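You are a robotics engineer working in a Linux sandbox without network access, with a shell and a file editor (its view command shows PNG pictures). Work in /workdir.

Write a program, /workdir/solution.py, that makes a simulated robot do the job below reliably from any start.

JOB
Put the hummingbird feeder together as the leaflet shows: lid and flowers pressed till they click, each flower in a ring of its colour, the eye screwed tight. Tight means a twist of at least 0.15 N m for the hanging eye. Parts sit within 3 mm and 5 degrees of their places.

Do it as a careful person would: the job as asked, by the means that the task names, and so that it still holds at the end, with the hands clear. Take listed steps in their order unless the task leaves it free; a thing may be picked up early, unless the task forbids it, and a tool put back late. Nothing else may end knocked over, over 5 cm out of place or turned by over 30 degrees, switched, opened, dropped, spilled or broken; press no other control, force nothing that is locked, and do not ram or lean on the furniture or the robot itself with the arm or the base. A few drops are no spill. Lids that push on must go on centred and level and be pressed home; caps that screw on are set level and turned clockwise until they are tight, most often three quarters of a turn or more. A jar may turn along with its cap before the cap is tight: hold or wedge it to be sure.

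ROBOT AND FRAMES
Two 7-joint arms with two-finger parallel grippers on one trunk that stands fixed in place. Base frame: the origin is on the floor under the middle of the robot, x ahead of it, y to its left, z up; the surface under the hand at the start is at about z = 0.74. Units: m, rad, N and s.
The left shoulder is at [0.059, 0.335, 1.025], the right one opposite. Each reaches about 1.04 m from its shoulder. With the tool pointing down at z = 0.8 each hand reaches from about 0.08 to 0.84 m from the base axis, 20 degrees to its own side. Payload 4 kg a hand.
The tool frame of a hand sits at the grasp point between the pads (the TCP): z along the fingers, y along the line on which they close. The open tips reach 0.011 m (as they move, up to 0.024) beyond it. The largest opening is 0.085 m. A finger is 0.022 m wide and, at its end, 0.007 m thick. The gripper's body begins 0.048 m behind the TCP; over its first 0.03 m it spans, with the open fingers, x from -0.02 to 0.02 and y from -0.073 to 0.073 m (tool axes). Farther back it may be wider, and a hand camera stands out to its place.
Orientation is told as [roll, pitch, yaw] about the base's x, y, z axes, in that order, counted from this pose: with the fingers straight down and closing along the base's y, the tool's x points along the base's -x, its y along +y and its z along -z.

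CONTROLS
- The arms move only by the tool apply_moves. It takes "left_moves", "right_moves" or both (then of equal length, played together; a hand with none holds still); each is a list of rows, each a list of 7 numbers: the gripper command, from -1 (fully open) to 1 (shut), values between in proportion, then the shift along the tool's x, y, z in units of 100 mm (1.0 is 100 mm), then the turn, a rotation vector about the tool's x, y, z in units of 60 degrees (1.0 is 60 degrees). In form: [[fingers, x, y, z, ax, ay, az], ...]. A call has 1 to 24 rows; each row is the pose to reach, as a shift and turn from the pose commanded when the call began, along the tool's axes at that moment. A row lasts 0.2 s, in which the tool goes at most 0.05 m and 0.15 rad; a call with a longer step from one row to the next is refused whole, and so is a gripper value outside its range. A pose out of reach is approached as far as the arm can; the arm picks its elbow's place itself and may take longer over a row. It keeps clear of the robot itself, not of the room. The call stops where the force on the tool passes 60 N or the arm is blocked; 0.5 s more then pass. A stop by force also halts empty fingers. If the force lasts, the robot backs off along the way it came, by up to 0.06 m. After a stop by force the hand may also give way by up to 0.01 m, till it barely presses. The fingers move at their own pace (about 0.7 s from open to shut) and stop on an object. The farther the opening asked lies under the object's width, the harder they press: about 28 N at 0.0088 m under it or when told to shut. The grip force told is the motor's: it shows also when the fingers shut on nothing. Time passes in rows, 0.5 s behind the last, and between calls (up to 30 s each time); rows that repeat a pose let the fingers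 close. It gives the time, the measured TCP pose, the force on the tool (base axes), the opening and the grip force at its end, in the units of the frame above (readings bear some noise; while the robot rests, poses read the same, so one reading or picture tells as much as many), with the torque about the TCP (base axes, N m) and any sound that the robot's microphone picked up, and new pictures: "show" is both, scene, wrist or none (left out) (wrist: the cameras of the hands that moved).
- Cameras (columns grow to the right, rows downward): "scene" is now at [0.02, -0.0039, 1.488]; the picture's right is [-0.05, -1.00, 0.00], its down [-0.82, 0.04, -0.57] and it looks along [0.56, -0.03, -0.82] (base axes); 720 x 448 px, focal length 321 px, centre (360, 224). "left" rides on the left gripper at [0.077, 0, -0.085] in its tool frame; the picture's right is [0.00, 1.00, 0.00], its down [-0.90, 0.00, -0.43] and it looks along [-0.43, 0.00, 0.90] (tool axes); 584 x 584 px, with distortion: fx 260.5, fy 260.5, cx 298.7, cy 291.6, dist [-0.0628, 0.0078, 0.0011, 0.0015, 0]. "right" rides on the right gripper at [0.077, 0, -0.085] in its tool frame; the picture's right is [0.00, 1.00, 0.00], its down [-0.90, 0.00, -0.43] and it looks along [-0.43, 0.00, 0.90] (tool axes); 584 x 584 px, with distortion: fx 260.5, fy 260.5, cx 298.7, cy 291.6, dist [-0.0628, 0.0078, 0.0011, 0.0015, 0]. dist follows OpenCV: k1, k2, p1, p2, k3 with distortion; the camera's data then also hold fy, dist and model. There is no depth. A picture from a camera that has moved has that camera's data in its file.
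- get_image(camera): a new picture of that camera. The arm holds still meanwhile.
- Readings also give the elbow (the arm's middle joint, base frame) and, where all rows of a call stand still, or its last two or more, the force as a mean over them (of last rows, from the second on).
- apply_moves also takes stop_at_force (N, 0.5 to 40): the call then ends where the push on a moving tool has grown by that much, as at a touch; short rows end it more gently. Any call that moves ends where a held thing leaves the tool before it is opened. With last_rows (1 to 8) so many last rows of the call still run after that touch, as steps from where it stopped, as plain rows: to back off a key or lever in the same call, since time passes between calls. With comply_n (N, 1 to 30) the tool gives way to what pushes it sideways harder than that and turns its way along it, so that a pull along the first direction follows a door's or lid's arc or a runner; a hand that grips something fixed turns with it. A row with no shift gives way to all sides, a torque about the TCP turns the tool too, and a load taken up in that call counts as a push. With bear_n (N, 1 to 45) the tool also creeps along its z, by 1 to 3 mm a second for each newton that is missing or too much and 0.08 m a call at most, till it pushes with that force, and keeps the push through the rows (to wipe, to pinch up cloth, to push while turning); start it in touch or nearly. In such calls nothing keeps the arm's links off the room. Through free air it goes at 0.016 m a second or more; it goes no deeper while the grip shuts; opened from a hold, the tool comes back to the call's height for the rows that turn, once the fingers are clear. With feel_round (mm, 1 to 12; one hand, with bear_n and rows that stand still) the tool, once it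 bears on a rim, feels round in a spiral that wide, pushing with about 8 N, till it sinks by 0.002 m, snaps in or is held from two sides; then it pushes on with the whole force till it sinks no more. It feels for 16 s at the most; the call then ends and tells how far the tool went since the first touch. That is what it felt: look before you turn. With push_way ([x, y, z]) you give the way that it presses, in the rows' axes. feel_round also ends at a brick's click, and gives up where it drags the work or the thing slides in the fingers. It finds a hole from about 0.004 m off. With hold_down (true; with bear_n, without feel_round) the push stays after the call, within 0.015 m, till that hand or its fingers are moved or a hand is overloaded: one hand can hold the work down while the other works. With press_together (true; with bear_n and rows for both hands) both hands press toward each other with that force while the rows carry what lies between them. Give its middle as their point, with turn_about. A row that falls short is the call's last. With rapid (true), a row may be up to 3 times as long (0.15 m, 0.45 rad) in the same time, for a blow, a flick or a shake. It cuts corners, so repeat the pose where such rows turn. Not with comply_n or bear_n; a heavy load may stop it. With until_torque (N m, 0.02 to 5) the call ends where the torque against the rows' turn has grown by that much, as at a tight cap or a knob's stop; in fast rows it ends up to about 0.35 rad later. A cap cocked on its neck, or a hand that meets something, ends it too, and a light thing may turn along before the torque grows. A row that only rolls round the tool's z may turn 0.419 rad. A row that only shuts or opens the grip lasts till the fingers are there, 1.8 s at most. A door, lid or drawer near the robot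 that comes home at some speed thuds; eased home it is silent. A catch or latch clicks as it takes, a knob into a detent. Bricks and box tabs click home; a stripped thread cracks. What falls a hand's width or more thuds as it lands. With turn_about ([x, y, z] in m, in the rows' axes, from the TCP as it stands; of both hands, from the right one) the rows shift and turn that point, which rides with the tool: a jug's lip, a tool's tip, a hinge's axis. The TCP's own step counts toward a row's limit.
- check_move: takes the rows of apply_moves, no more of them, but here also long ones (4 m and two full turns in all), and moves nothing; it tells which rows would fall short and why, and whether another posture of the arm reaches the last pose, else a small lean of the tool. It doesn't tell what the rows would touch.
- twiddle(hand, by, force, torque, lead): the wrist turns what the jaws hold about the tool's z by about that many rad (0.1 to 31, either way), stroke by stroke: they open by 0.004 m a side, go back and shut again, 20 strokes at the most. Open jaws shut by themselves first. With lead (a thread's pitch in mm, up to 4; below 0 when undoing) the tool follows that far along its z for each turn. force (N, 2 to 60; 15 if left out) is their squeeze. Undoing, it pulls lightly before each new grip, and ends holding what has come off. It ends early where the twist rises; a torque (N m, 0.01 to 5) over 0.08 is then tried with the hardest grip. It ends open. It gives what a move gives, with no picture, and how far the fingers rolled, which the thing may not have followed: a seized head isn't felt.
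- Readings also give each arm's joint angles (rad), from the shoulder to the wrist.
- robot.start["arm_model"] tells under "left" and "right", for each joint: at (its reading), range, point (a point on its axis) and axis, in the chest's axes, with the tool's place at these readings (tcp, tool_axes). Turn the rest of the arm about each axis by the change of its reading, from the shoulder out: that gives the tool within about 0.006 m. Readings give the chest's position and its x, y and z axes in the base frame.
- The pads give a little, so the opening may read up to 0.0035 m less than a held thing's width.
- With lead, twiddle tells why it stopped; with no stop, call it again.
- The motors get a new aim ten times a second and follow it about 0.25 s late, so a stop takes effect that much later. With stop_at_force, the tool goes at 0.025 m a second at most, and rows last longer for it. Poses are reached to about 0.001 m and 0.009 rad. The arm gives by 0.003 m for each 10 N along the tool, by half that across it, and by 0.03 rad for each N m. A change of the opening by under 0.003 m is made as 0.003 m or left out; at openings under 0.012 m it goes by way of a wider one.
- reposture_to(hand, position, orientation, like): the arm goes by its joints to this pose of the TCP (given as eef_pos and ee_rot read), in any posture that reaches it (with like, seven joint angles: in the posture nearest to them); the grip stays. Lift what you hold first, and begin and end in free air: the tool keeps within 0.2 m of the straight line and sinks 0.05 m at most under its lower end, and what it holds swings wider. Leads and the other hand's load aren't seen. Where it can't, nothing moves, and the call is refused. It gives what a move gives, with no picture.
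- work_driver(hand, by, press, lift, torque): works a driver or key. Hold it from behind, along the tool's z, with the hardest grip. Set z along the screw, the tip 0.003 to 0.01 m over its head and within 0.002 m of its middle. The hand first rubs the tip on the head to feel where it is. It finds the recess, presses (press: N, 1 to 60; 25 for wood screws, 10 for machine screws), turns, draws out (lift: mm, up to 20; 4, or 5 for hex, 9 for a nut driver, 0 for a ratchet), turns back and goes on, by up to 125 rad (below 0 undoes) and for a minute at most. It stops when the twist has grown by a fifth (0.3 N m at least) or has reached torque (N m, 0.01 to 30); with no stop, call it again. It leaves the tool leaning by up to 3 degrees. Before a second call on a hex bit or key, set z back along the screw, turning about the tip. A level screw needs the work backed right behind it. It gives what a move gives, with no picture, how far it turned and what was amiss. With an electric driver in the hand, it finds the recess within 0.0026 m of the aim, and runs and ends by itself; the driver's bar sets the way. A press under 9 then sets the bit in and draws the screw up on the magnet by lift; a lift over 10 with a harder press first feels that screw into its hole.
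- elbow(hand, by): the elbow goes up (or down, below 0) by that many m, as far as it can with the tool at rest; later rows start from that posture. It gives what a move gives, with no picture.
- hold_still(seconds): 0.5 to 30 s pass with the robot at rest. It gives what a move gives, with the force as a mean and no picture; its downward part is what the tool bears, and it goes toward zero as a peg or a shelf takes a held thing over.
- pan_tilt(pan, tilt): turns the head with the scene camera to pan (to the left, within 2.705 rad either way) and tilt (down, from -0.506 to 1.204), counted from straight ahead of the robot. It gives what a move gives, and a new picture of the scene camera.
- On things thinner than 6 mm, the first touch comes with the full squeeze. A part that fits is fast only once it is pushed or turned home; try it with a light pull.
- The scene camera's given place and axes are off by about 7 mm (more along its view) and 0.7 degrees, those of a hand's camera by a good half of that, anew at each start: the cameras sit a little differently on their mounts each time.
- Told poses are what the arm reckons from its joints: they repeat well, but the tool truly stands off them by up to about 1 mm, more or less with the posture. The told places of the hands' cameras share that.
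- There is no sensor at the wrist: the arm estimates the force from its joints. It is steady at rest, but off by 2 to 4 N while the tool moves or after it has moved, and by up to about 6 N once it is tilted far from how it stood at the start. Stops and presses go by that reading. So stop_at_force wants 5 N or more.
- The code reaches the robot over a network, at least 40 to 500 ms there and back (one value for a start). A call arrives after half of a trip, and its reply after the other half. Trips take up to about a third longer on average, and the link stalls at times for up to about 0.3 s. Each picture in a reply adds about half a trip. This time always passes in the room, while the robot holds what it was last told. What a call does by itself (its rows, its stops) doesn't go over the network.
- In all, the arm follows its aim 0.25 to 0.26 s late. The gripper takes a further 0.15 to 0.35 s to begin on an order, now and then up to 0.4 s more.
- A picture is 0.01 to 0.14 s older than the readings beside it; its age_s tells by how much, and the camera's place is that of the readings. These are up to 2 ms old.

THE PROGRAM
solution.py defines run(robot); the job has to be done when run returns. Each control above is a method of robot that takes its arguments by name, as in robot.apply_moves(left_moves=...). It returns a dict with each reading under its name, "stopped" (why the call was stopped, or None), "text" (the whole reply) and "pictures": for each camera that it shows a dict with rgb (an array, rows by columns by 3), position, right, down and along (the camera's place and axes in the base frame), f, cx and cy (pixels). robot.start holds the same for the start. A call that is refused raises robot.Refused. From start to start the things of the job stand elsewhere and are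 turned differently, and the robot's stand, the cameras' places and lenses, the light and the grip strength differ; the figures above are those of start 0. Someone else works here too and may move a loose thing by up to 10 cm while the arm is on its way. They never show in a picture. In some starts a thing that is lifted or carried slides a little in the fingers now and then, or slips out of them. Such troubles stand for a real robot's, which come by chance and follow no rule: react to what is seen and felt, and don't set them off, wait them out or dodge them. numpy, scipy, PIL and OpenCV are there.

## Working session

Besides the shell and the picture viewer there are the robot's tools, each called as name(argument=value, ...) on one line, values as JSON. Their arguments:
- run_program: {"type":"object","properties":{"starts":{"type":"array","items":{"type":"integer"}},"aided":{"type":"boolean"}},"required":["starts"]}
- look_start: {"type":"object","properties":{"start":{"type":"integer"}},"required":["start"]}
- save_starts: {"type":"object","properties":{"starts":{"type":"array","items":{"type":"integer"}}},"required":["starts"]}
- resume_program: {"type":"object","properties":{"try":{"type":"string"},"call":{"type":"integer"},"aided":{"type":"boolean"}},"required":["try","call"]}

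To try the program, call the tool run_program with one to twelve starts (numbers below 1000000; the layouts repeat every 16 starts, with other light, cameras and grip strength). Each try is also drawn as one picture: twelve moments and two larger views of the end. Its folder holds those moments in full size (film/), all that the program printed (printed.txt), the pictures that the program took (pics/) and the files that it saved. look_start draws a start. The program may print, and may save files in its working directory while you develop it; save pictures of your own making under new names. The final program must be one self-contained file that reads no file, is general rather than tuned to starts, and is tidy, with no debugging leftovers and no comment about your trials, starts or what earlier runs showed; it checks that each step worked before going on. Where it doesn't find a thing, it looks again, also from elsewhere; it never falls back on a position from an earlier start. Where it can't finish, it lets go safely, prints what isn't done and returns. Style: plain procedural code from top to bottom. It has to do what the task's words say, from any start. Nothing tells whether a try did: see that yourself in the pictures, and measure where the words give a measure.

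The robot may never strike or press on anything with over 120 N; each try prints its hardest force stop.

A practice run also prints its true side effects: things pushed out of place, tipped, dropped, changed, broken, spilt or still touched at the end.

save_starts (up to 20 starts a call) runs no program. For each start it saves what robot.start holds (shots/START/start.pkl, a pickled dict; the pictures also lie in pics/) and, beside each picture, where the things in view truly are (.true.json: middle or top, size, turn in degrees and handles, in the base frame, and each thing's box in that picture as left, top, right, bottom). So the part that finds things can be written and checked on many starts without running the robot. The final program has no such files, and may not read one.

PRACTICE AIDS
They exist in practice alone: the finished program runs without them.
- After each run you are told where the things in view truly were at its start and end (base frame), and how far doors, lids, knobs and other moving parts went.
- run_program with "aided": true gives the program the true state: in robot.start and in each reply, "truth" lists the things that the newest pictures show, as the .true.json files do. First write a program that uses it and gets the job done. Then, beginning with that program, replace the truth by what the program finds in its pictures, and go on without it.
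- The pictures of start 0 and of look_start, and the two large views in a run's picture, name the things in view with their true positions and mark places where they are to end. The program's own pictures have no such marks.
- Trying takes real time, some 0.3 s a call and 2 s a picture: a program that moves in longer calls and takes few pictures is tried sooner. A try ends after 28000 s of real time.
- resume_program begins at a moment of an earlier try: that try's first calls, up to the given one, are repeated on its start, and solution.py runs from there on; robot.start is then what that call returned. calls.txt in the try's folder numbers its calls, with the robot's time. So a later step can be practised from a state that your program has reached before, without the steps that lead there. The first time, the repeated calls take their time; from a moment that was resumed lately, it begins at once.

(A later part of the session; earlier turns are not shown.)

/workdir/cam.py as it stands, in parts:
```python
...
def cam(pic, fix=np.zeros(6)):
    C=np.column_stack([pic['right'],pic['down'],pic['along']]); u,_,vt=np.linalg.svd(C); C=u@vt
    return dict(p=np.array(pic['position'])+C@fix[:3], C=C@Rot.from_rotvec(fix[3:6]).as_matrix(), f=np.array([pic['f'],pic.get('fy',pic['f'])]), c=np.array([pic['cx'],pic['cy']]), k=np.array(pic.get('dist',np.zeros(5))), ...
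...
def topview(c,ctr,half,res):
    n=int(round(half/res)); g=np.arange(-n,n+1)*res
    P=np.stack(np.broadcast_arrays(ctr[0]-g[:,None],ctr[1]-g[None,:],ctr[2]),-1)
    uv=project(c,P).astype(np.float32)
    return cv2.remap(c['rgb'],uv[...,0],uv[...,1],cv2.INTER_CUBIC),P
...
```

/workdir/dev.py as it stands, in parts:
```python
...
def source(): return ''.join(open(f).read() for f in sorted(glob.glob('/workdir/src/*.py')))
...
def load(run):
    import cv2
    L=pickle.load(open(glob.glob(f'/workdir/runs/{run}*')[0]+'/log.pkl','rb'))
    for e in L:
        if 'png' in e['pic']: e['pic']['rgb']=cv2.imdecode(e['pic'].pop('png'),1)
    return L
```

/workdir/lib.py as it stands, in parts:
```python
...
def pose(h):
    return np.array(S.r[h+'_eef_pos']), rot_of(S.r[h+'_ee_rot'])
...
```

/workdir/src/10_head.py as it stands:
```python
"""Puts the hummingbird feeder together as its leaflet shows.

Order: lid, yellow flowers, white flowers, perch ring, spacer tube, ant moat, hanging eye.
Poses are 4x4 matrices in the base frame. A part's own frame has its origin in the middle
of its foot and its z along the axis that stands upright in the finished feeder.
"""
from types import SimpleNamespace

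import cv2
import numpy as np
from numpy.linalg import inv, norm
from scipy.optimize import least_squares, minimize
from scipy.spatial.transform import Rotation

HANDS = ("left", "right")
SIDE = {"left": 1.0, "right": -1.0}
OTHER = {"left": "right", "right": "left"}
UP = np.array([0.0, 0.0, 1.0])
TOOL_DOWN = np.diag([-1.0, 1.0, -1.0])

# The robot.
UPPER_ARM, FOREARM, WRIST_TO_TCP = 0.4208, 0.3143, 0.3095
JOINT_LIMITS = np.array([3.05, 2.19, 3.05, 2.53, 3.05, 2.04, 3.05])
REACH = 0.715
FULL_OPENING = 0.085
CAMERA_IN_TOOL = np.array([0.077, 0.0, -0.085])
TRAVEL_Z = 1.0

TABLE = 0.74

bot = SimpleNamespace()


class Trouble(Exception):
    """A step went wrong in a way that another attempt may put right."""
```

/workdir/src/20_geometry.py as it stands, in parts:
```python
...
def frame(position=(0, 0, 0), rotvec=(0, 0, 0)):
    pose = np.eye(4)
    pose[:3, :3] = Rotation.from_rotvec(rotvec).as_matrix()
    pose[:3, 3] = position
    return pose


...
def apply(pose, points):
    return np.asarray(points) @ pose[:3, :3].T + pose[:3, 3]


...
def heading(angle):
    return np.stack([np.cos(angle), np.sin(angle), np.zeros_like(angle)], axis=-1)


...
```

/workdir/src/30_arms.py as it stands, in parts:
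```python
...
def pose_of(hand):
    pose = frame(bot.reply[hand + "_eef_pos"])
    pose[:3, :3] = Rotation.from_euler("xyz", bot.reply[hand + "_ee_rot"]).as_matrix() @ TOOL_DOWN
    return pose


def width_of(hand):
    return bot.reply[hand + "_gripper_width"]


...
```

View /workdir/pics/a.png

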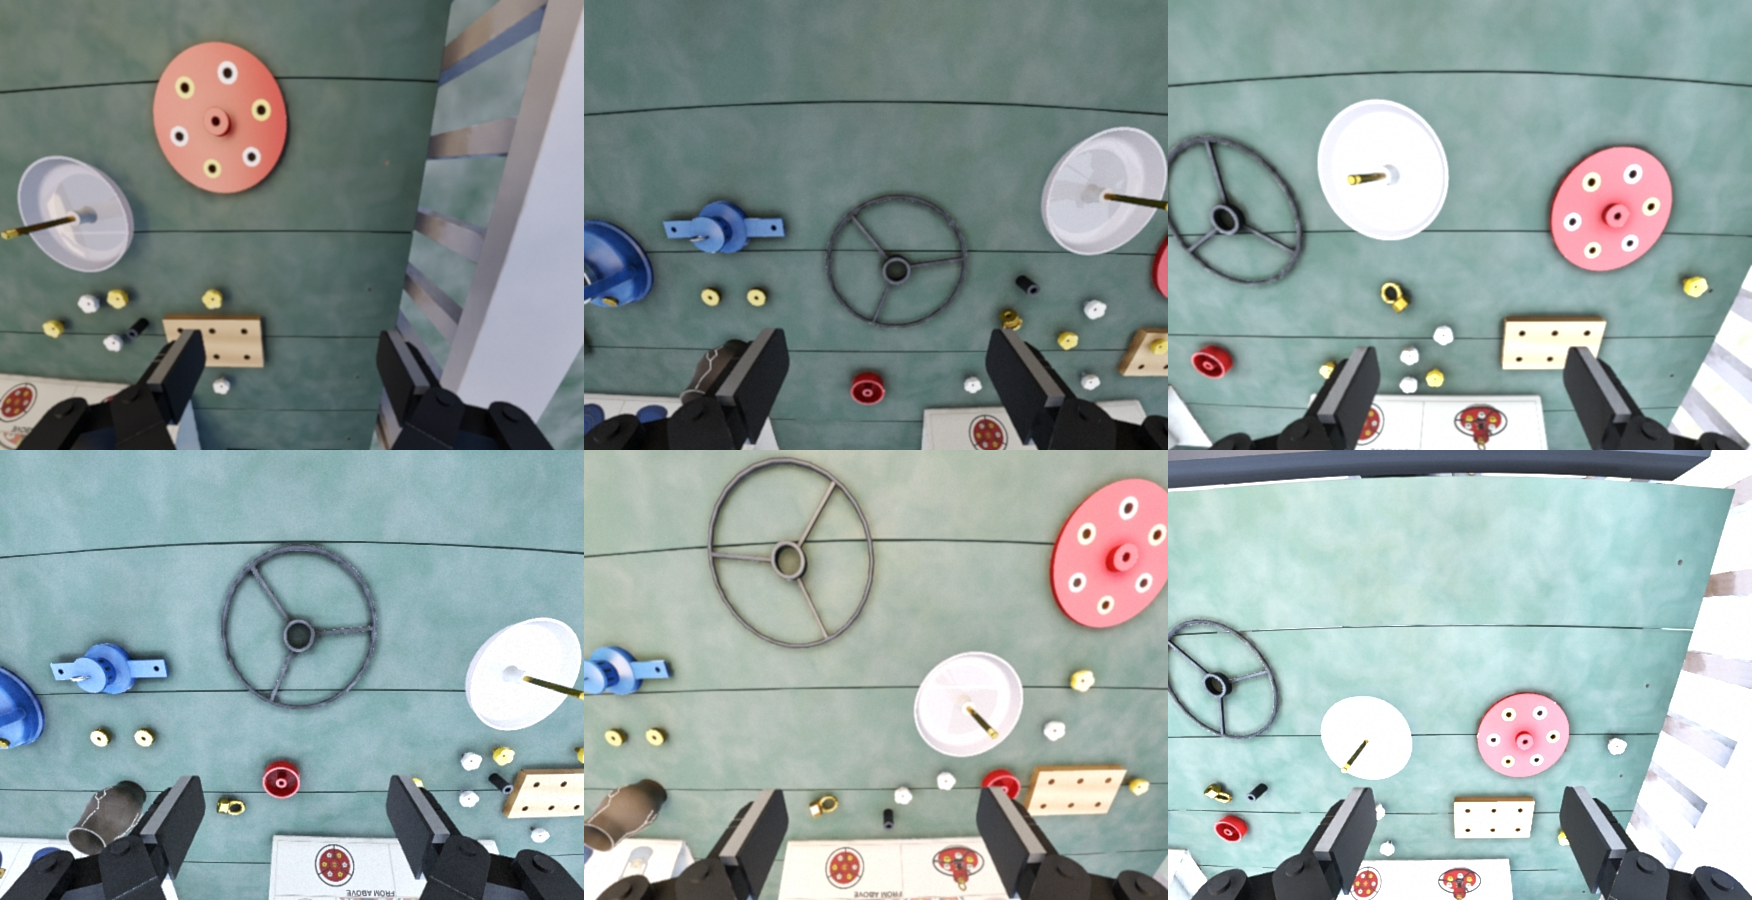

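```bash
cd /workdir && python3 -c "
from dev import *
import cv2
from cam import *
L=load('022'); ims=[]
for i in range(8,len(L),2):
    p=np.array(L[i+1]['pic']['position']); p[2]=0.755
    pair=[]
    for e in L[i:i+2]:
        big=any(k in e['tag'] for k in ('lid','dish','perch'))
        im,_=topview(cam(e['pic']),p,0.11 if big else 0.04,0.11/110 if big else 0.04/110); pair.append(im[:220,:220,::-1])
    ims.append(np.vstack(pair))
while len(ims)%7: ims.append(ims[0]*0)
cv2.imwrite('pics/a.png',np.vstack([np.hstack(ims[i:i+7]) for i in range(0,len(ims),7)]))
"
```

```text
(no output)
```

View /workdir/pics/a.png

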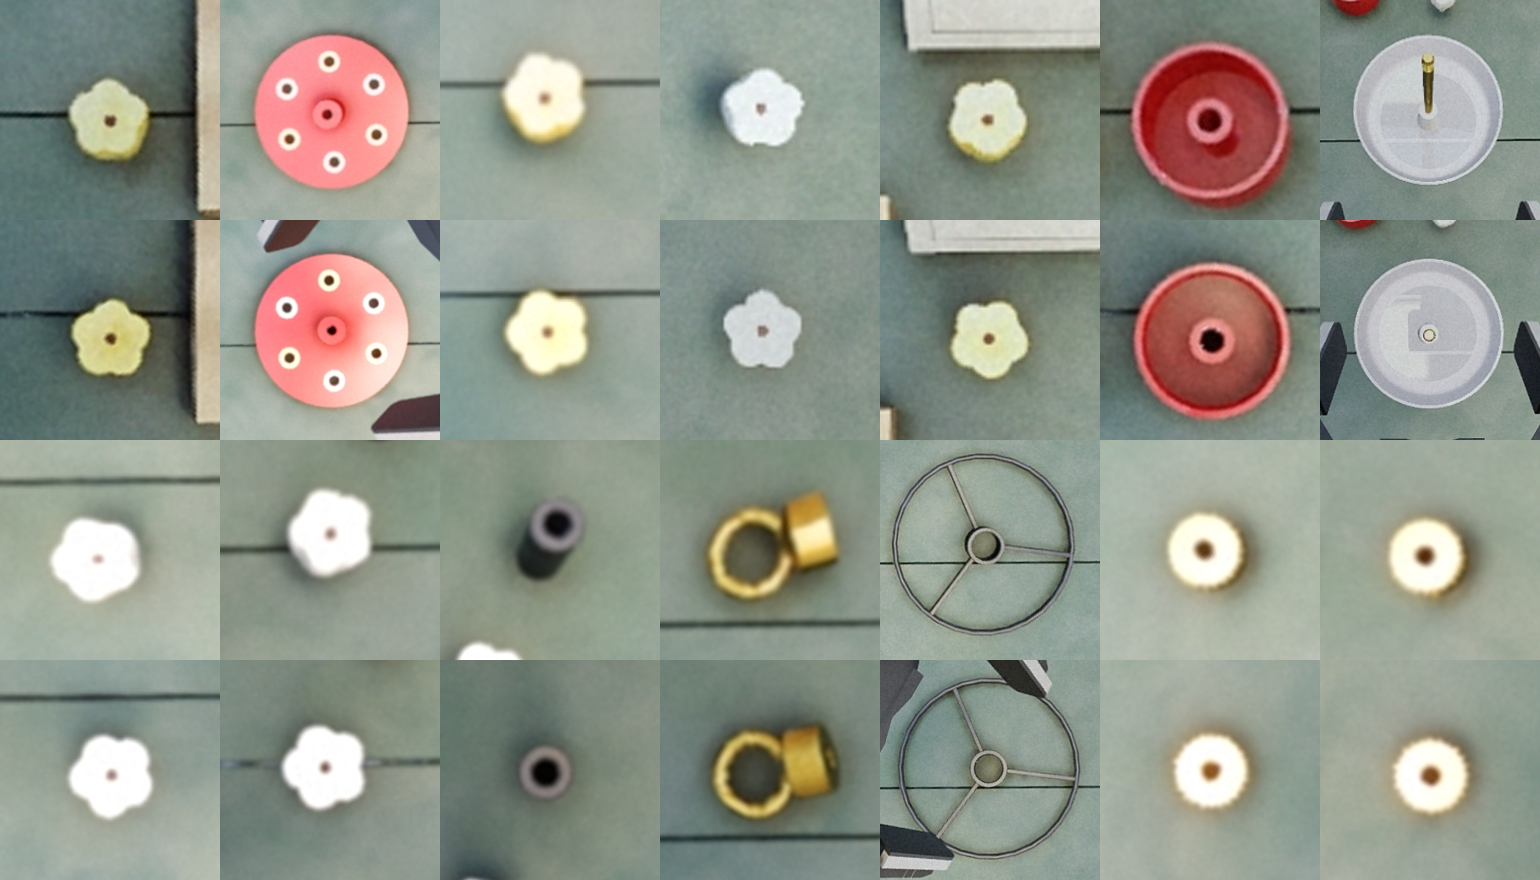

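```bash
cd /workdir && cat > src/25_shapes.py <<'EOF'
# ---------------------------------------------------------------- shapes

def turned(*profile):
    """Points on a convex solid of revolution, from (radius, height) pairs in mm."""
    rings = [radius * heading(np.linspace(0, 2 * np.pi, 10 + int(radius), endpoint=False)) + height * UP
             for radius, height in profile]
    return np.vstack(rings) / 1000


def wire(path, radius):
    """Convex pieces of a wire that runs through the points of the path, all in mm."""
    ball = np.vstack([turned((radius, 0), (0.7 * radius, 0.7 * radius), (0.7 * radius, -0.7 * radius)),
                      np.outer([radius, -radius], UP) / 1000])[::2]
    return [np.vstack([ball + a / 1000, ball + b / 1000]) for a, b in zip(path, path[1:])]


def spokes_and_rim():
    rim = wire(96 * heading(np.linspace(0, 2 * np.pi, 37)) + 2.5 * UP, 2.5)
    spokes = [wire(np.outer(np.linspace(21, 96, 16), heading(k * THIRD)) + 2.5 * UP, 2.5) for k in range(3)]
    return rim + sum(spokes, [])


# Each part as a list of convex pieces; the piece that the fingers take comes first.
FLOWER_SHAPE = [turned((12.8, 12), (12.8, 18), (12.8, 25)), turned((3, 0), (4, 3), (4, 12))]
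SHAPES = {
    "dish": [turned((64, 0), (72, 32)), turned(*[(3.5, height) for height in range(30, 121, 6)])],
    "lid": [turned((14, 11), (14, 24)), turned((76, 0), (76, 11))],
    "yellow flower": FLOWER_SHAPE,
    "white flower": FLOWER_SHAPE,
    "perch": [turned((19, 0), (19, 14))] + spokes_and_rim(),
    "spacer": [turned((9, 0), (9, 12), (9, 24), (9, 35))],
    "moat": [turned((28, 0), (28, 12), (28, 24))],
    "eye": [turned((13, 0), (13, 16))] + wire(13.3 * heading(np.linspace(0, 2 * np.pi, 13))[:, [0, 2, 1]] + 31 * UP, 2.8),
}


def points_of(kind, pose):
    return apply(pose, np.vstack(SHAPES[kind]))


def finger_reach(opening):
    """How far the finger tips lie beyond the TCP."""
    return np.sqrt(0.05715 ** 2 - (opening / 2 - 0.0049) ** 2) - 0.0325


def hand_boxes(opening):
    """The hand as boxes in the tool frame, each as its lowest and its highest corner."""
    pad, tip = opening / 2, finger_reach(opening)
    finger = np.array([[[-0.011, pad, tip - 0.015], [0.011, pad + 0.009, tip]],
                       [[-0.011, pad, tip - 0.037], [0.011, pad + 0.014, tip - 0.015]],
                       [[-0.02, pad - 0.004, -0.048], [0.02, pad + 0.04, tip - 0.036]]])
    body = np.array([[[-0.02, -0.073, -0.1], [0.02, 0.073, -0.048]],
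                     [[-0.058, -0.02, -0.118], [-0.02, 0.02, -0.082]],
                     [[0.03, -0.014, -0.118], [0.096, 0.014, -0.085]],
                     [[0.03, -0.046, -0.17], [0.075, 0.046, -0.135]],
                     [[-0.042, -0.042, -0.36], [0.042, 0.042, -0.1]]])
    return np.sort(np.concatenate([finger, finger * [1, -1, 1], body]), axis=1)


def box_points(boxes, count):
    shares = np.stack(np.meshgrid(*[np.linspace(0, 1, count)] * 3), axis=-1).reshape(-1, 3)
    return boxes[:, :1] + shares * (boxes[:, 1:] - boxes[:, :1])


def hand_points(pose, opening):
    return apply(pose, box_points(hand_boxes(opening), 4).reshape(-1, 3))


def clearance(pose, opening, obstacles):
    """The least distance between the hand and the obstacles' points."""
    near = apply(inv(pose), obstacles[norm(obstacles - apply(pose, [0, 0, -0.06]), axis=1) < 0.16])
    boxes = hand_boxes(opening)
    beyond = np.maximum(np.maximum(boxes[:, :1] - near, near - boxes[:, 1:]), 0)
    return np.sqrt(np.sum(beyond ** 2, axis=2).min(initial=1.0))


EOF
cat > src/40_pictures.py <<'EOF'
# ---------------------------------------------------------------- pictures

def view_from(picture, mount, hidden):
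    """A picture with its camera. Colours are put on a scale that spreads out the highlights and the shadows;
    a fourth channel is 0 where the convex pieces in `hidden` cover the picture."""
    told = frame(picture["position"])
    told[:3, :3] = Rotation.from_matrix(np.column_stack([picture[k] for k in ("right", "down", "along")])).as_matrix()
    view = SimpleNamespace(told=told, pose=told @ mount, dist=picture["dist"],
                           focal=np.array([picture["f"], picture["fy"]]),
                           middle=np.array([picture["cx"], picture["cy"]]))
    rgb = cv2.GaussianBlur(picture["rgb"].astype(np.float32), (0, 0), 0.6)
    free = np.ones(rgb.shape[:2], np.uint8)
    for piece in hidden:
        cv2.fillConvexPoly(free, cv2.convexHull(project(view, piece).astype(np.int32)), 0)
    view.image = np.dstack([np.log((rgb + 10) / (290 - rgb)), cv2.erode(free, np.ones((13, 13)))]).astype(np.float32)
    view.bare = np.dstack([view.image[..., :3], np.ones(free.shape)]).astype(np.float32)
    return view


def look(hand):
    tool = pose_of(hand)
    hidden = [apply(tool, box) for box in box_points(hand_boxes(width_of(hand))[:7], 3)]
    if bot.held[hand]:
        hidden += [apply(tool @ bot.held[hand].pose, piece) for piece in SHAPES[bot.held[hand].kind]]
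    return view_from(bot.robot.get_image(camera=hand)["pictures"][hand], bot.mount[hand], hidden)


def project(view, points):
    local = apply(inv(view.pose), points)
    depth = np.maximum(local[..., 2], 0.3 * norm(local, axis=-1))
    x, y = local[..., 0] / depth, local[..., 1] / depth
    k1, k2, p1, p2, k3 = view.dist
    r2 = x * x + y * y
    radial = 1 + r2 * (k1 + r2 * (k2 + r2 * k3))
    bent = [x * radial + 2 * p1 * x * y + p2 * (r2 + 2 * x * x), y * radial + 2 * p2 * x * y + p1 * (r2 + 2 * y * y)]
    return np.stack(bent, axis=-1) * view.focal + view.middle


def sample(image, pixels):
    flat = pixels.astype(np.float32).reshape(-1, pixels.shape[-2], 2)
    return cv2.remap(image, flat, None, cv2.INTER_LINEAR).reshape(*pixels.shape[:-1], -1)


def grid(middle, count, pitch):
    """A level square of points around the middle, x along the columns and y along the rows."""
    steps = np.arange(-count, count + 1) * pitch
    return middle + np.stack(np.meshgrid(steps, steps, [0.0]), axis=-1)[:, :, 0]


def on_level(view, points, level):
    """Where the camera's lines of sight through the points meet that height."""
    eye = view.pose[:3, 3]
    return eye + (points - eye) * ((level - eye[2]) / (points[..., 2:] - eye[2]))


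def tones(view, middle, count, pitch):
    """The picture as seen from above on a level, with maps from 0 to 1 of the parts' colours.
    Colours are judged against those of the table top nearby, which evens out light and exposure."""
    below = grid(np.append(view.pose[:2, 3], TABLE), 30, 0.008)
    table = sample(view.image, project(view, below)).reshape(-1, 4)
    table = table[(table[:, 3] > 0.9) & (table[:, 0] < table[:, 1] - 0.05)]
    if len(table) < 100:
        raise Trouble("the table top isn't in view")
    points = grid(middle, count, pitch)
    image = sample(view.image, project(view, points))
    seen = image[..., 3] > 0.99
    red, light, blue = np.moveaxis(image[..., :3] - np.median(table[:, :3], axis=0), 2, 0)
    warm, yellow = red - light, light - blue
    plain = (seen & (np.abs(warm) < 0.2) & (np.abs(yellow) < 0.25) & (np.abs(light + 0.2) < 0.9)).astype(np.float32)
    box = (int(0.08 / pitch),) * 2
    light = light - cv2.blur(light * plain, box) / (cv2.blur(plain, box) + 0.02)

    def ramp(value, threshold, width):
        return np.clip((value - threshold) / width + 0.5, 0, 1) * seen

    return {"points": points, "seen": seen.astype(np.float32), "table": plain,
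            "red": ramp(warm - 0.7 * yellow, 0.75, 0.4),
            "yellow": ramp(yellow - 0.7 * warm, 0.25, 0.25),
            "white": ramp(light, 0.55, 0.4) * ramp(-yellow, -0.25, 0.15) * ramp(-warm, -0.75, 0.2),
            "dark": ramp(-light, 0.45, 0.7) * ramp(-warm, -0.75, 0.2),
            "black": ramp(1.5 * warm - light, 0.95, 0.5) * ramp(-warm, -0.6, 0.2) * ramp(-yellow, -0.25, 0.15)}


def ring_mean(values, seen, inner, outer):
    """For each pixel, the mean of the values that are seen in a ring round it; radii in pixels."""
    radius = norm(grid(np.zeros(3), int(outer), 1.0), axis=2)
    ring = ((inner <= radius) & (radius <= outer)).astype(np.float32)
    total, count = (cv2.filter2D(image, -1, ring / ring.sum(), borderType=cv2.BORDER_CONSTANT) for image in (values, seen))
    return total / np.maximum(count, 0.65)


def spot_large(view, kind, level):
    """The middle of the dish, lid or perch, and how clearly it shows: about 1 at best."""
    tone, inner, outer = LARGE[kind]
    pitch = 0.002
    maps = tones(view, np.append(view.pose[:2, 3], level), 190, pitch)
    score = ring_mean(maps[tone], maps["seen"], inner / pitch, outer / pitch)
    score -= ring_mean(maps[tone], maps["seen"], outer / pitch + 2, outer / pitch + 6)
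    best = np.unravel_index(score.argmax(), score.shape)
    return maps["points"][best], score[best]


def spot_small(view):
    """The flowers, spacers, moats and eyes that the picture seems to show, each with a rough place."""
    pitch = 0.001
    maps = tones(view, np.append(view.pose[:2, 3], TABLE + 0.016), 330, pitch)
    found = []
    for tone, thinnest in (("yellow", 3), ("white", 7), ("black", 7), ("red", 7)):
        mask = cv2.morphologyEx((maps[tone] > 0.5).astype(np.uint8), cv2.MORPH_OPEN,
                                cv2.getStructuringElement(cv2.MORPH_ELLIPSE, (thinnest, thinnest)))
        for outline in cv2.findContours(mask, cv2.RETR_LIST, cv2.CHAIN_APPROX_NONE)[0]:
            (column, row), radius = cv2.minEnclosingCircle(outline)
            area = -cv2.contourArea(outline, oriented=True)
            if not 4 < radius < 42 or area < 1.1 * radius ** 2:
                continue
            around = np.array([column, row]) + (radius + 5) * heading(np.linspace(0, 2 * np.pi, 36))[None, :, :2]
            share = {name: sample(maps[name], around).mean() for name in ("seen", "table", "red", "white")}
            inside = cv2.fillPoly(np.zeros_like(mask), [outline], 1) > 0
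            kind = small_kind(tone, radius, area, maps["white"][inside].mean(), maps["dark"][inside].mean(), share)
            place = maps["points"][int(row), int(column)]
            if kind and share["seen"] > 0.85:
                found.append(SimpleNamespace(kind=kind, place=place, doubt=norm((place - view.pose[:3, 3])[:2]),
                                             info=(round(radius, 1), int(area), maps["dark"][inside].mean(), share)))
    return found


def small_kind(tone, radius, area, white, dark, share):
    """What a patch of colour may be, from its size in mm and from what lies round it."""
    if tone == "red":
        return "moat" if radius > 24 and share["table"] > 0.4 else None
    if tone == "black":
        return "spacer" if radius < 27 and share["table"] > 0.6 else None
    if share["white"] > 0.4 or radius < 11:
        return None
    if tone == "white":
        return "white flower" if radius < 23 and area > 330 else None
    if radius > 20.5 and dark > 0.05:
        return "eye" if radius < 32 else None
    return "yellow flower" if radius < 23 and area > 330 else None


def round_centre(view, image, guess, inner, outer, search):
    """The common centre of the round edges between two radii, on the level of the guess, whatever their colours.
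    Also tells for what share of the way round the clearest of them shows."""
    pixel = norm(guess - view.pose[:3, 3]) / view.focal[0]
    pitch = pixel / 2
    count = int((outer + search) / pitch) + 12
    flat = sample(image, project(view, grid(guess, count, pitch)))
    radii = np.arange(inner, outer + pixel / 2, 0.8 * pixel)
    spokes = radii[:, None, None] * heading(np.linspace(0, 2 * np.pi, 40, endpoint=False))[:, :2] / pitch
    centre = np.zeros(3)
    for steps, step in ((int(search / pixel) + 1, pixel), (3, pixel / 3), (3, pixel / 9)):
        centres = grid(centre, steps, step).reshape(-1, 3)
        rings = sample(flat, (count + centres[:, None, None, :2] / pitch + spokes).reshape(len(centres), -1, 2))
        rings = rings.reshape(len(centres), len(radii), -1, 4)
        slopes = np.diff(rings[..., :3], axis=1) * (np.minimum(rings[:, 1:, :, 3:], rings[:, :-1, :, 3:]) > 0.99)
        slopes /= np.sqrt(np.einsum("...c,...c", slopes, slopes)[..., None] + 0.25 ** 2)
        agreement = np.sum(slopes.mean(axis=2) ** 2, axis=2)
        best = agreement.sum(axis=1).argmax()
        centre = centres[best]
    return guess + centre, np.sqrt(agreement[best].max())


EOF
python3 - <<'EOF'
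s=open('/workdir/src/10_head.py').read()
s=s.replace('''TABLE = 0.74
''','''TABLE = 0.74
THIRD = 2 * np.pi / 3
# The large parts as seen from above: their tone, between two radii.
LARGE = {"dish": ("white", 0.03, 0.072), "lid": ("red", 0.03, 0.075), "perch": ("dark", 0.092, 0.099)}
''')
open('/workdir/src/10_head.py','w').write(s)
EOF
cat >> dev.py <<'EOF'
NAMES={'feeder dish':'dish','red feeder lid':'lid','yellow feeder flower':'yellow flower','white feeder flower':'white flower','perch ring':'perch','spacer tube':'spacer','ant moat':'moat','hanging eye':'eye'}
def mkview(G,pic,r,h,mount=None,held=None):
    from types import SimpleNamespace as NS
    G['bot'].reply=r; G['bot'].held={h:held}; G['bot'].mount={h:np.eye(4) if mount is None else mount}
    G['bot'].robot=NS(get_image=lambda camera:{'pictures':{h:pic}})
    return G['look'](h)
EOF
cat > t_spot.py <<'EOF'
from dev import *
import sys,collections
exec(source())
def cases():
    for s in list(range(16))+list(range(100,120)):
        d=pickle.load(open(f'shots/{s}/start.pkl','rb'))
        T=[t for f in glob.glob(f'shots/{s}/pics/*.true.json') for t in json.load(open(f))['things']]
        for h in HANDS: yield f'{s}{h[0]}',d['pictures'][h],d,h,T
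stat=collections.defaultdict(list); t0=time.time()
for name,pic,r,h,T in cases():
    T=list({(t['name'],tuple(t['centre'])):t for t in T}.values())
    v=mkview(globals(),pic,r,h)
    def vis(p,rad):
        ring=np.array(p)+rad*heading(np.linspace(0,6.28,24)); ring[:,2]=0.755
        return sample(v.image,project(v,ring)[None])[...,3].mean()>0.95 and np.abs((np.array(p)-v.pose[:3,3])[:2]).max()<0.3
    for kind,z in (('dish',0.768),('lid',0.751),('perch',0.744)):
        p,sc=spot_large(v,kind,z); t=[t for t in T if NAMES.get(t['name'])==kind][0]
        e=norm((p-t['centre'])[:2])
        stat[kind+(' hit' if e<0.025 else ' false')].append(sc)
        if e>0.025 and vis(t['centre'],0.08): print(name,'missed',kind,sc)
    F=spot_small(v)
    for f in F:
        near=[t for t in T if norm((f.place-t['centre'])[:2])<0.025]
        if not any(NAMES.get(t['name'])==f.kind for t in near):
            lidp=[t for t in T if 'lid' in t['name']][0]['centre']
            if not any('thumb' in t['name'] for t in near) or f.kind!='yellow flower': print(name,'FALSE',f.kind,f.place.round(3),[t['name'] for t in near],f.info[:3],{k:round(float(x),2) for k,x in f.info[3].items()},'lid %.2f'%norm((f.place-lidp)[:2]))
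        else: stat[f.kind].append([f.info[0],f.info[1],f.info[2],f.info[3]['table']])
    for t in T:
        k=NAMES.get(t['name'])
        if k and k not in LARGE and vis(t['centre'],0.04) and not any(f.kind==k and norm((f.place-t['centre'])[:2])<0.025 for f in F): print(name,'MISSED',k,t['centre'])
for k,x in stat.items(): print(k,len(x),np.percentile(x,[0,10,50,90,100],axis=0).T.round(2).tolist())
print(time.time()-t0)
EOF
python3 t_spot.py 2>&1 | cut -c1-200 | tail -70
```

```text
111l FALSE spacer [ 0.567 -0.094  0.756] [] (4.5, 50, np.float32(0.9657561)) {'seen': 1.0, 'table': 0.92, 'red': 0.0, 'white': 0.0} lid 0.45
111r FALSE white flower [ 0.495 -0.372  0.756] [] (20.6, 574, np.float32(0.0)) {'seen': 1.0, 'table': 0.66, 'red': 0.0, 'white': 0.01} lid 0.72
111r FALSE white flower [ 0.5   -0.445  0.756] ['lamp crown'] (14.9, 404, np.float32(0.0)) {'seen': 1.0, 'table': 0.0, 'red': 0.0, 'white': 0.08} lid 0.80
111r FALSE spacer [ 0.469 -0.095  0.756] [] (4.3, 35, np.float32(0.9490921)) {'seen': 1.0, 'table': 0.89, 'red': 0.0, 'white': 0.0} lid 0.45
111r FALSE spacer [ 0.444 -0.112  0.756] [] (4.5, 41, np.float32(0.9475269)) {'seen': 1.0, 'table': 0.84, 'red': 0.0, 'white': 0.0} lid 0.47
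111r FALSE spacer [ 0.435 -0.122  0.756] [] (4.5, 40, np.float32(0.9446518)) {'seen': 1.0, 'table': 0.85, 'red': 0.0, 'white': 0.0} lid 0.48
111r FALSE spacer [ 0.421 -0.154  0.756] [] (5.4, 54, np.float32(0.8922222)) {'seen': 1.0, 'table': 0.66, 'red': 0.0, 'white': 0.0} lid 0.51
111r FALSE spacer [ 0.51  -0.178  0.756] ['perch ring'] (16.0, 725, np.float32(0.9829503)) {'seen': 1.0, 'table': 0.65, 'red': 0.0, 'white': 0.0} lid 0.53
111r FALSE spacer [ 0.418 -0.195  0.756] [] (6.6, 66, np.float32(0.8967317)) {'seen': 1.0, 'table': 0.86, 'red': 0.0, 'white': 0.0} lid 0.56
111r FALSE spacer [ 0.466 -0.259  0.756] [] (5.4, 48, np.float32(0.95869094)) {'seen': 1.0, 'table': 0.9, 'red': 0.0, 'white': 0.0} lid 0.61
111r FALSE spacer [ 0.544 -0.261  0.756] [] (8.1, 99, np.float32(0.95924693)) {'seen': 1.0, 'table': 0.76, 'red': 0.0, 'white': 0.0} lid 0.61
111r FALSE spacer [ 0.53  -0.264  0.756] [] (5.1, 61, np.float32(0.9635198)) {'seen': 1.0, 'table': 0.64, 'red': 0.0, 'white': 0.0} lid 0.62
112r FALSE spacer [ 0.634 -0.262  0.756] [] (4.0, 41, np.float32(0.96981853)) {'seen': 1.0, 'table': 0.72, 'red': 0.0, 'white': 0.0} lid 0.51
112r FALSE spacer [ 0.64  -0.28   0.756] [] (8.6, 81, np.float32(0.99077225)) {'seen': 1.0, 'table': 0.81, 'red': 0.0, 'white': 0.0} lid 0.53
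112r FALSE spacer [ 0.535 -0.288  0.756] ['perch ring'] (18.4, 385, np.float32(0.9834733)) {'seen': 1.0, 'table': 0.63, 'red': 0.0, 'white': 0.0} lid 0.51
112r FALSE spacer [ 0.542 -0.315  0.756] [] (4.0, 36, np.float32(0.9637206)) {'seen': 1.0, 'table': 0.61, 'red': 0.0, 'white': 0.0} lid 0.53
112r FALSE spacer [ 0.487 -0.359  0.756] [] (5.1, 50, np.float32(0.9618985)) {'seen': 1.0, 'table': 0.89, 'red': 0.0, 'white': 0.0} lid 0.57
112r FALSE spacer [ 0.544 -0.381  0.756] [] (10.4, 123, np.float32(0.97148466)) {'seen': 1.0, 'table': 0.74, 'red': 0.0, 'white': 0.0} lid 0.60
112r FALSE spacer [ 0.495 -0.445  0.756] [] (9.6, 109, np.float32(1.0)) {'seen': 1.0, 'table': 0.66, 'red': 0.0, 'white': 0.09} lid 0.65
113l FALSE eye [ 0.64  -0.023  0.756] ['yellow feeder flower'] (20.9, 899, np.float32(0.0588309)) {'seen': 1.0, 'table': 0.97, 'red': 0.0, 'white': 0.0} lid 0.31
113l MISSED yellow flower [0.636, -0.021, 0.752]
113r FALSE yellow flower [ 0.66  -0.078  0.756] ['hanging eye'] (20.3, 773, np.float32(0.41847166)) {'seen': 1.0, 'table': 0.99, 'red': 0.0, 'white': 0.0} lid 0.36
113r FALSE spacer [ 0.429 -0.199  0.756] [] (5.2, 58, np.float32(0.9522101)) {'seen': 1.0, 'table': 0.7, 'red': 0.0, 'white': 0.0} lid 0.43
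113r FALSE spacer [ 0.377 -0.248  0.756] [] (7.8, 89, np.float32(0.9288698)) {'seen': 1.0, 'table': 0.87, 'red': 0.0, 'white': 0.0} lid 0.49
113r FALSE spacer [ 0.529 -0.335  0.756] [] (7.9, 94, np.float32(0.9546309)) {'seen': 1.0, 'table': 0.87, 'red': 0.0, 'white': 0.0} lid 0.57
113r FALSE spacer [ 0.51  -0.356  0.756] [] (7.4, 74, np.float32(0.94894034)) {'seen': 1.0, 'table': 0.87, 'red': 0.0, 'white': 0.0} lid 0.59
113r FALSE spacer [ 0.495 -0.431  0.756] [] (8.1, 90, np.float32(1.0)) {'seen': 1.0, 'table': 0.64, 'red': 0.0, 'white': 0.11} lid 0.66
113r FALSE spacer [ 0.583 -0.469  0.756] [] (5.4, 49, np.float32(0.99456143)) {'seen': 1.0, 'table': 0.63, 'red': 0.0, 'white': 0.0} lid 0.71
113r MISSED eye [0.68, -0.079, 0.749]
114r FALSE spacer [ 0.424 -0.337  0.756] [] (5.1, 48, np.float32(0.9479389)) {'seen': 1.0, 'table': 0.85, 'red': 0.0, 'white': 0.0} lid 0.59
114r FALSE spacer [ 0.401 -0.351  0.756] [] (5.4, 46, np.float32(0.96390975)) {'seen': 1.0, 'table': 0.86, 'red': 0.0, 'white': 0.0} lid 0.61
114r FALSE spacer [ 0.383 -0.357  0.756] [] (5.7, 52, np.float32(0.920489)) {'seen': 1.0, 'table': 0.87, 'red': 0.0, 'white': 0.0} lid 0.62
115r FALSE white flower [ 0.492 -0.374  0.756] [] (14.8, 455, np.float32(0.0)) {'seen': 1.0, 'table': 0.26, 'red': 0.03, 'white': 0.1} lid 0.69
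116r FALSE spacer [ 0.476 -0.317  0.756] [] (12.2, 181, np.float32(0.93330055)) {'seen': 1.0, 'table': 0.89, 'red': 0.0, 'white': 0.0} lid 0.57
116r FALSE spacer [ 0.631 -0.328  0.756] [] (6.0, 78, np.float32(0.98712295)) {'seen': 1.0, 'table': 0.75, 'red': 0.0, 'white': 0.0} lid 0.61
116r FALSE spacer [ 0.624 -0.34   0.756] [] (5.6, 73, np.float32(0.969904)) {'seen': 1.0, 'table': 0.72, 'red': 0.0, 'white': 0.0} lid 0.62
116r FALSE spacer [ 0.606 -0.357  0.756] [] (5.4, 48, np.float32(0.9877657)) {'seen': 1.0, 'table': 0.92, 'red': 0.0, 'white': 0.0} lid 0.63
116r FALSE spacer [ 0.496 -0.436  0.756] [] (7.2, 96, np.float32(1.0)) {'seen': 1.0, 'table': 0.64, 'red': 0.0, 'white': 0.15} lid 0.69
117r FALSE yellow flower [ 0.595 -0.403  0.756] [] (16.0, 630, np.float32(0.123141825)) {'seen': 1.0, 'table': 1.0, 'red': 0.0, 'white': 0.0} lid 0.66
117r FALSE white flower [ 0.498 -0.377  0.756] [] (13.5, 359, np.float32(0.0)) {'seen': 1.0, 'table': 0.26, 'red': 0.0, 'white': 0.08} lid 0.63
117r FALSE spacer [ 0.556 -0.206  0.756] ['perch ring'] (15.4, 659, np.float32(0.9830704)) {'seen': 1.0, 'table': 0.63, 'red': 0.0, 'white': 0.0} lid 0.46
117r FALSE spacer [ 0.634 -0.234  0.756] [] (11.3, 163, np.float32(0.9789071)) {'seen': 1.0, 'table': 0.99, 'red': 0.0, 'white': 0.0} lid 0.50
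117r FALSE spacer [ 0.482 -0.259  0.756] [] (10.3, 154, np.float32(0.9561631)) {'seen': 1.0, 'table': 0.87, 'red': 0.0, 'white': 0.0} lid 0.51
117r FALSE spacer [ 0.578 -0.29   0.756] [] (4.7, 41, np.float32(0.98628014)) {'seen': 1.0, 'table': 1.0, 'red': 0.0, 'white': 0.0} lid 0.55
117r FALSE spacer [ 0.527 -0.289  0.756] [] (4.5, 40, np.float32(0.9878023)) {'seen': 1.0, 'table': 0.94, 'red': 0.0, 'white': 0.0} lid 0.54
118l FALSE spacer [ 0.438 -0.006  0.756] [] (5.7, 58, np.float32(0.9898641)) {'seen': 1.0, 'table': 0.86, 'red': 0.0, 'white': 0.0} lid 0.43
118l FALSE spacer [ 0.535 -0.014  0.756] [] (4.7, 48, np.float32(0.99144006)) {'seen': 1.0, 'table': 0.81, 'red': 0.0, 'white': 0.0} lid 0.43
118r FALSE white flower [ 0.493 -0.274  0.756] [] (16.0, 474, np.float32(0.0)) {'seen': 1.0, 'table': 0.32, 'red': 0.0, 'white': 0.1} lid 0.69
118r FALSE spacer [0.522 0.004 0.756] [] (5.4, 48, np.float32(0.98117876)) {'seen': 1.0, 'table': 0.81, 'red': 0.0, 'white': 0.0} lid 0.41
118r FALSE spacer [ 0.545 -0.009  0.756] [] (5.7, 73, np.float32(0.90866053)) {'seen': 1.0, 'table': 0.72, 'red': 0.0, 'white': 0.0} lid 0.43
118r FALSE spacer [ 0.413 -0.081  0.756] [] (9.5, 131, np.float32(0.92992896)) {'seen': 1.0, 'table': 0.85, 'red': 0.0, 'white': 0.0} lid 0.51
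118r FALSE spacer [ 0.496 -0.082  0.756] ['perch ring'] (25.6, 1035, np.float32(0.9646932)) {'seen': 1.0, 'table': 0.84, 'red': 0.0, 'white': 0.0} lid 0.50
118r FALSE spacer [ 0.515 -0.102  0.756] ['perch ring'] (9.8, 158, np.float32(0.9492653)) {'seen': 1.0, 'table': 0.6, 'red': 0.0, 'white': 0.0} lid 0.52
118r FALSE spacer [ 0.589 -0.109  0.756] [] (5.0, 47, np.float32(0.99137497)) {'seen': 1.0, 'table': 0.87, 'red': 0.0, 'white': 0.0} lid 0.53
118r FALSE spacer [ 0.551 -0.157  0.756] [] (5.2, 55, np.float32(0.95639634)) {'seen': 1.0, 'table': 0.64, 'red': 0.0, 'white': 0.0} lid 0.58
119r FALSE spacer [ 0.324 -0.198  0.756] [] (7.7, 126, np.float32(0.94666815)) {'seen': 1.0, 'table': 0.73, 'red': 0.0, 'white': 0.0} lid 0.33
119r FALSE spacer [ 0.374 -0.236  0.756] ['perch ring'] (8.5, 111, np.float32(0.9629336)) {'seen': 1.0, 'table': 0.62, 'red': 0.0, 'white': 0.0} lid 0.36
119r FALSE spacer [ 0.42  -0.339  0.756] [] (5.9, 62, np.float32(0.971087)) {'seen': 1.0, 'table': 0.86, 'red': 0.0, 'white': 0.0} lid 0.47
119r FALSE spacer [ 0.5   -0.435  0.756] [] (9.1, 111, np.float32(1.0)) {'seen': 1.0, 'table': 0.65, 'red': 0.0, 'white': 0.06} lid 0.57
dish hit 72 [0.52, 0.87, 0.96, 0.97, 0.99]
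lid hit 50 [0.38, 0.63, 0.88, 0.9, 0.91]
perch false 32 [0.12, 0.14, 0.18, 0.2, 0.27]
yellow flower 71 [[14.7, 15.8, 18.0, 20.0, 22.2], [374.0, 666.0, 780.0, 863.0, 982.0], [0.0, 0.0, 0.02, 0.04, 0.08], [0.0, 0.78, 1.0, 1.0, 1.0]]
white flower 59 [[14.8, 15.38, 16.4, 17.8, 18.6], [561.0, 619.0, 676.0, 761.8, 785.0], [0.0, 0.0, 0.0, 0.0, 0.0], [0.69, 0.9, 1.0, 1.0, 1.0]]
perch hit 40 [0.27, 0.6, 0.75, 0.84, 0.91]
eye 19 [[21.5, 21.58, 23.4, 28.9, 31.3], [826.0, 904.2, 1040.0, 1231.2, 1514.0], [0.16, 0.23, 0.42, 0.52, 0.56], [0.88, 1.0, 1.0, 1.0, 1.0]]
lid false 22 [0.0, 0.13, 0.29, 0.35, 0.36]
spacer 32 [[4.0, 4.91, 12.45, 19.29, 20.8], [44.0, 61.3, 340.0, 567.8, 618.0], [0.97, 0.98, 0.99, 1.0, 1.0], [0.66, 0.73, 0.86, 0.94, 1.0]]
moat 5 [[34.7, 34.74, 35.2, 36.0, 36.2], [3183.0, 3213.8, 3288.0, 3347.8, 3387.0], [0.0, 0.0, 0.0, 0.0, 0.0], [0.97, 0.97, 1.0, 1.0, 1.0]]
14.820129871368408
```

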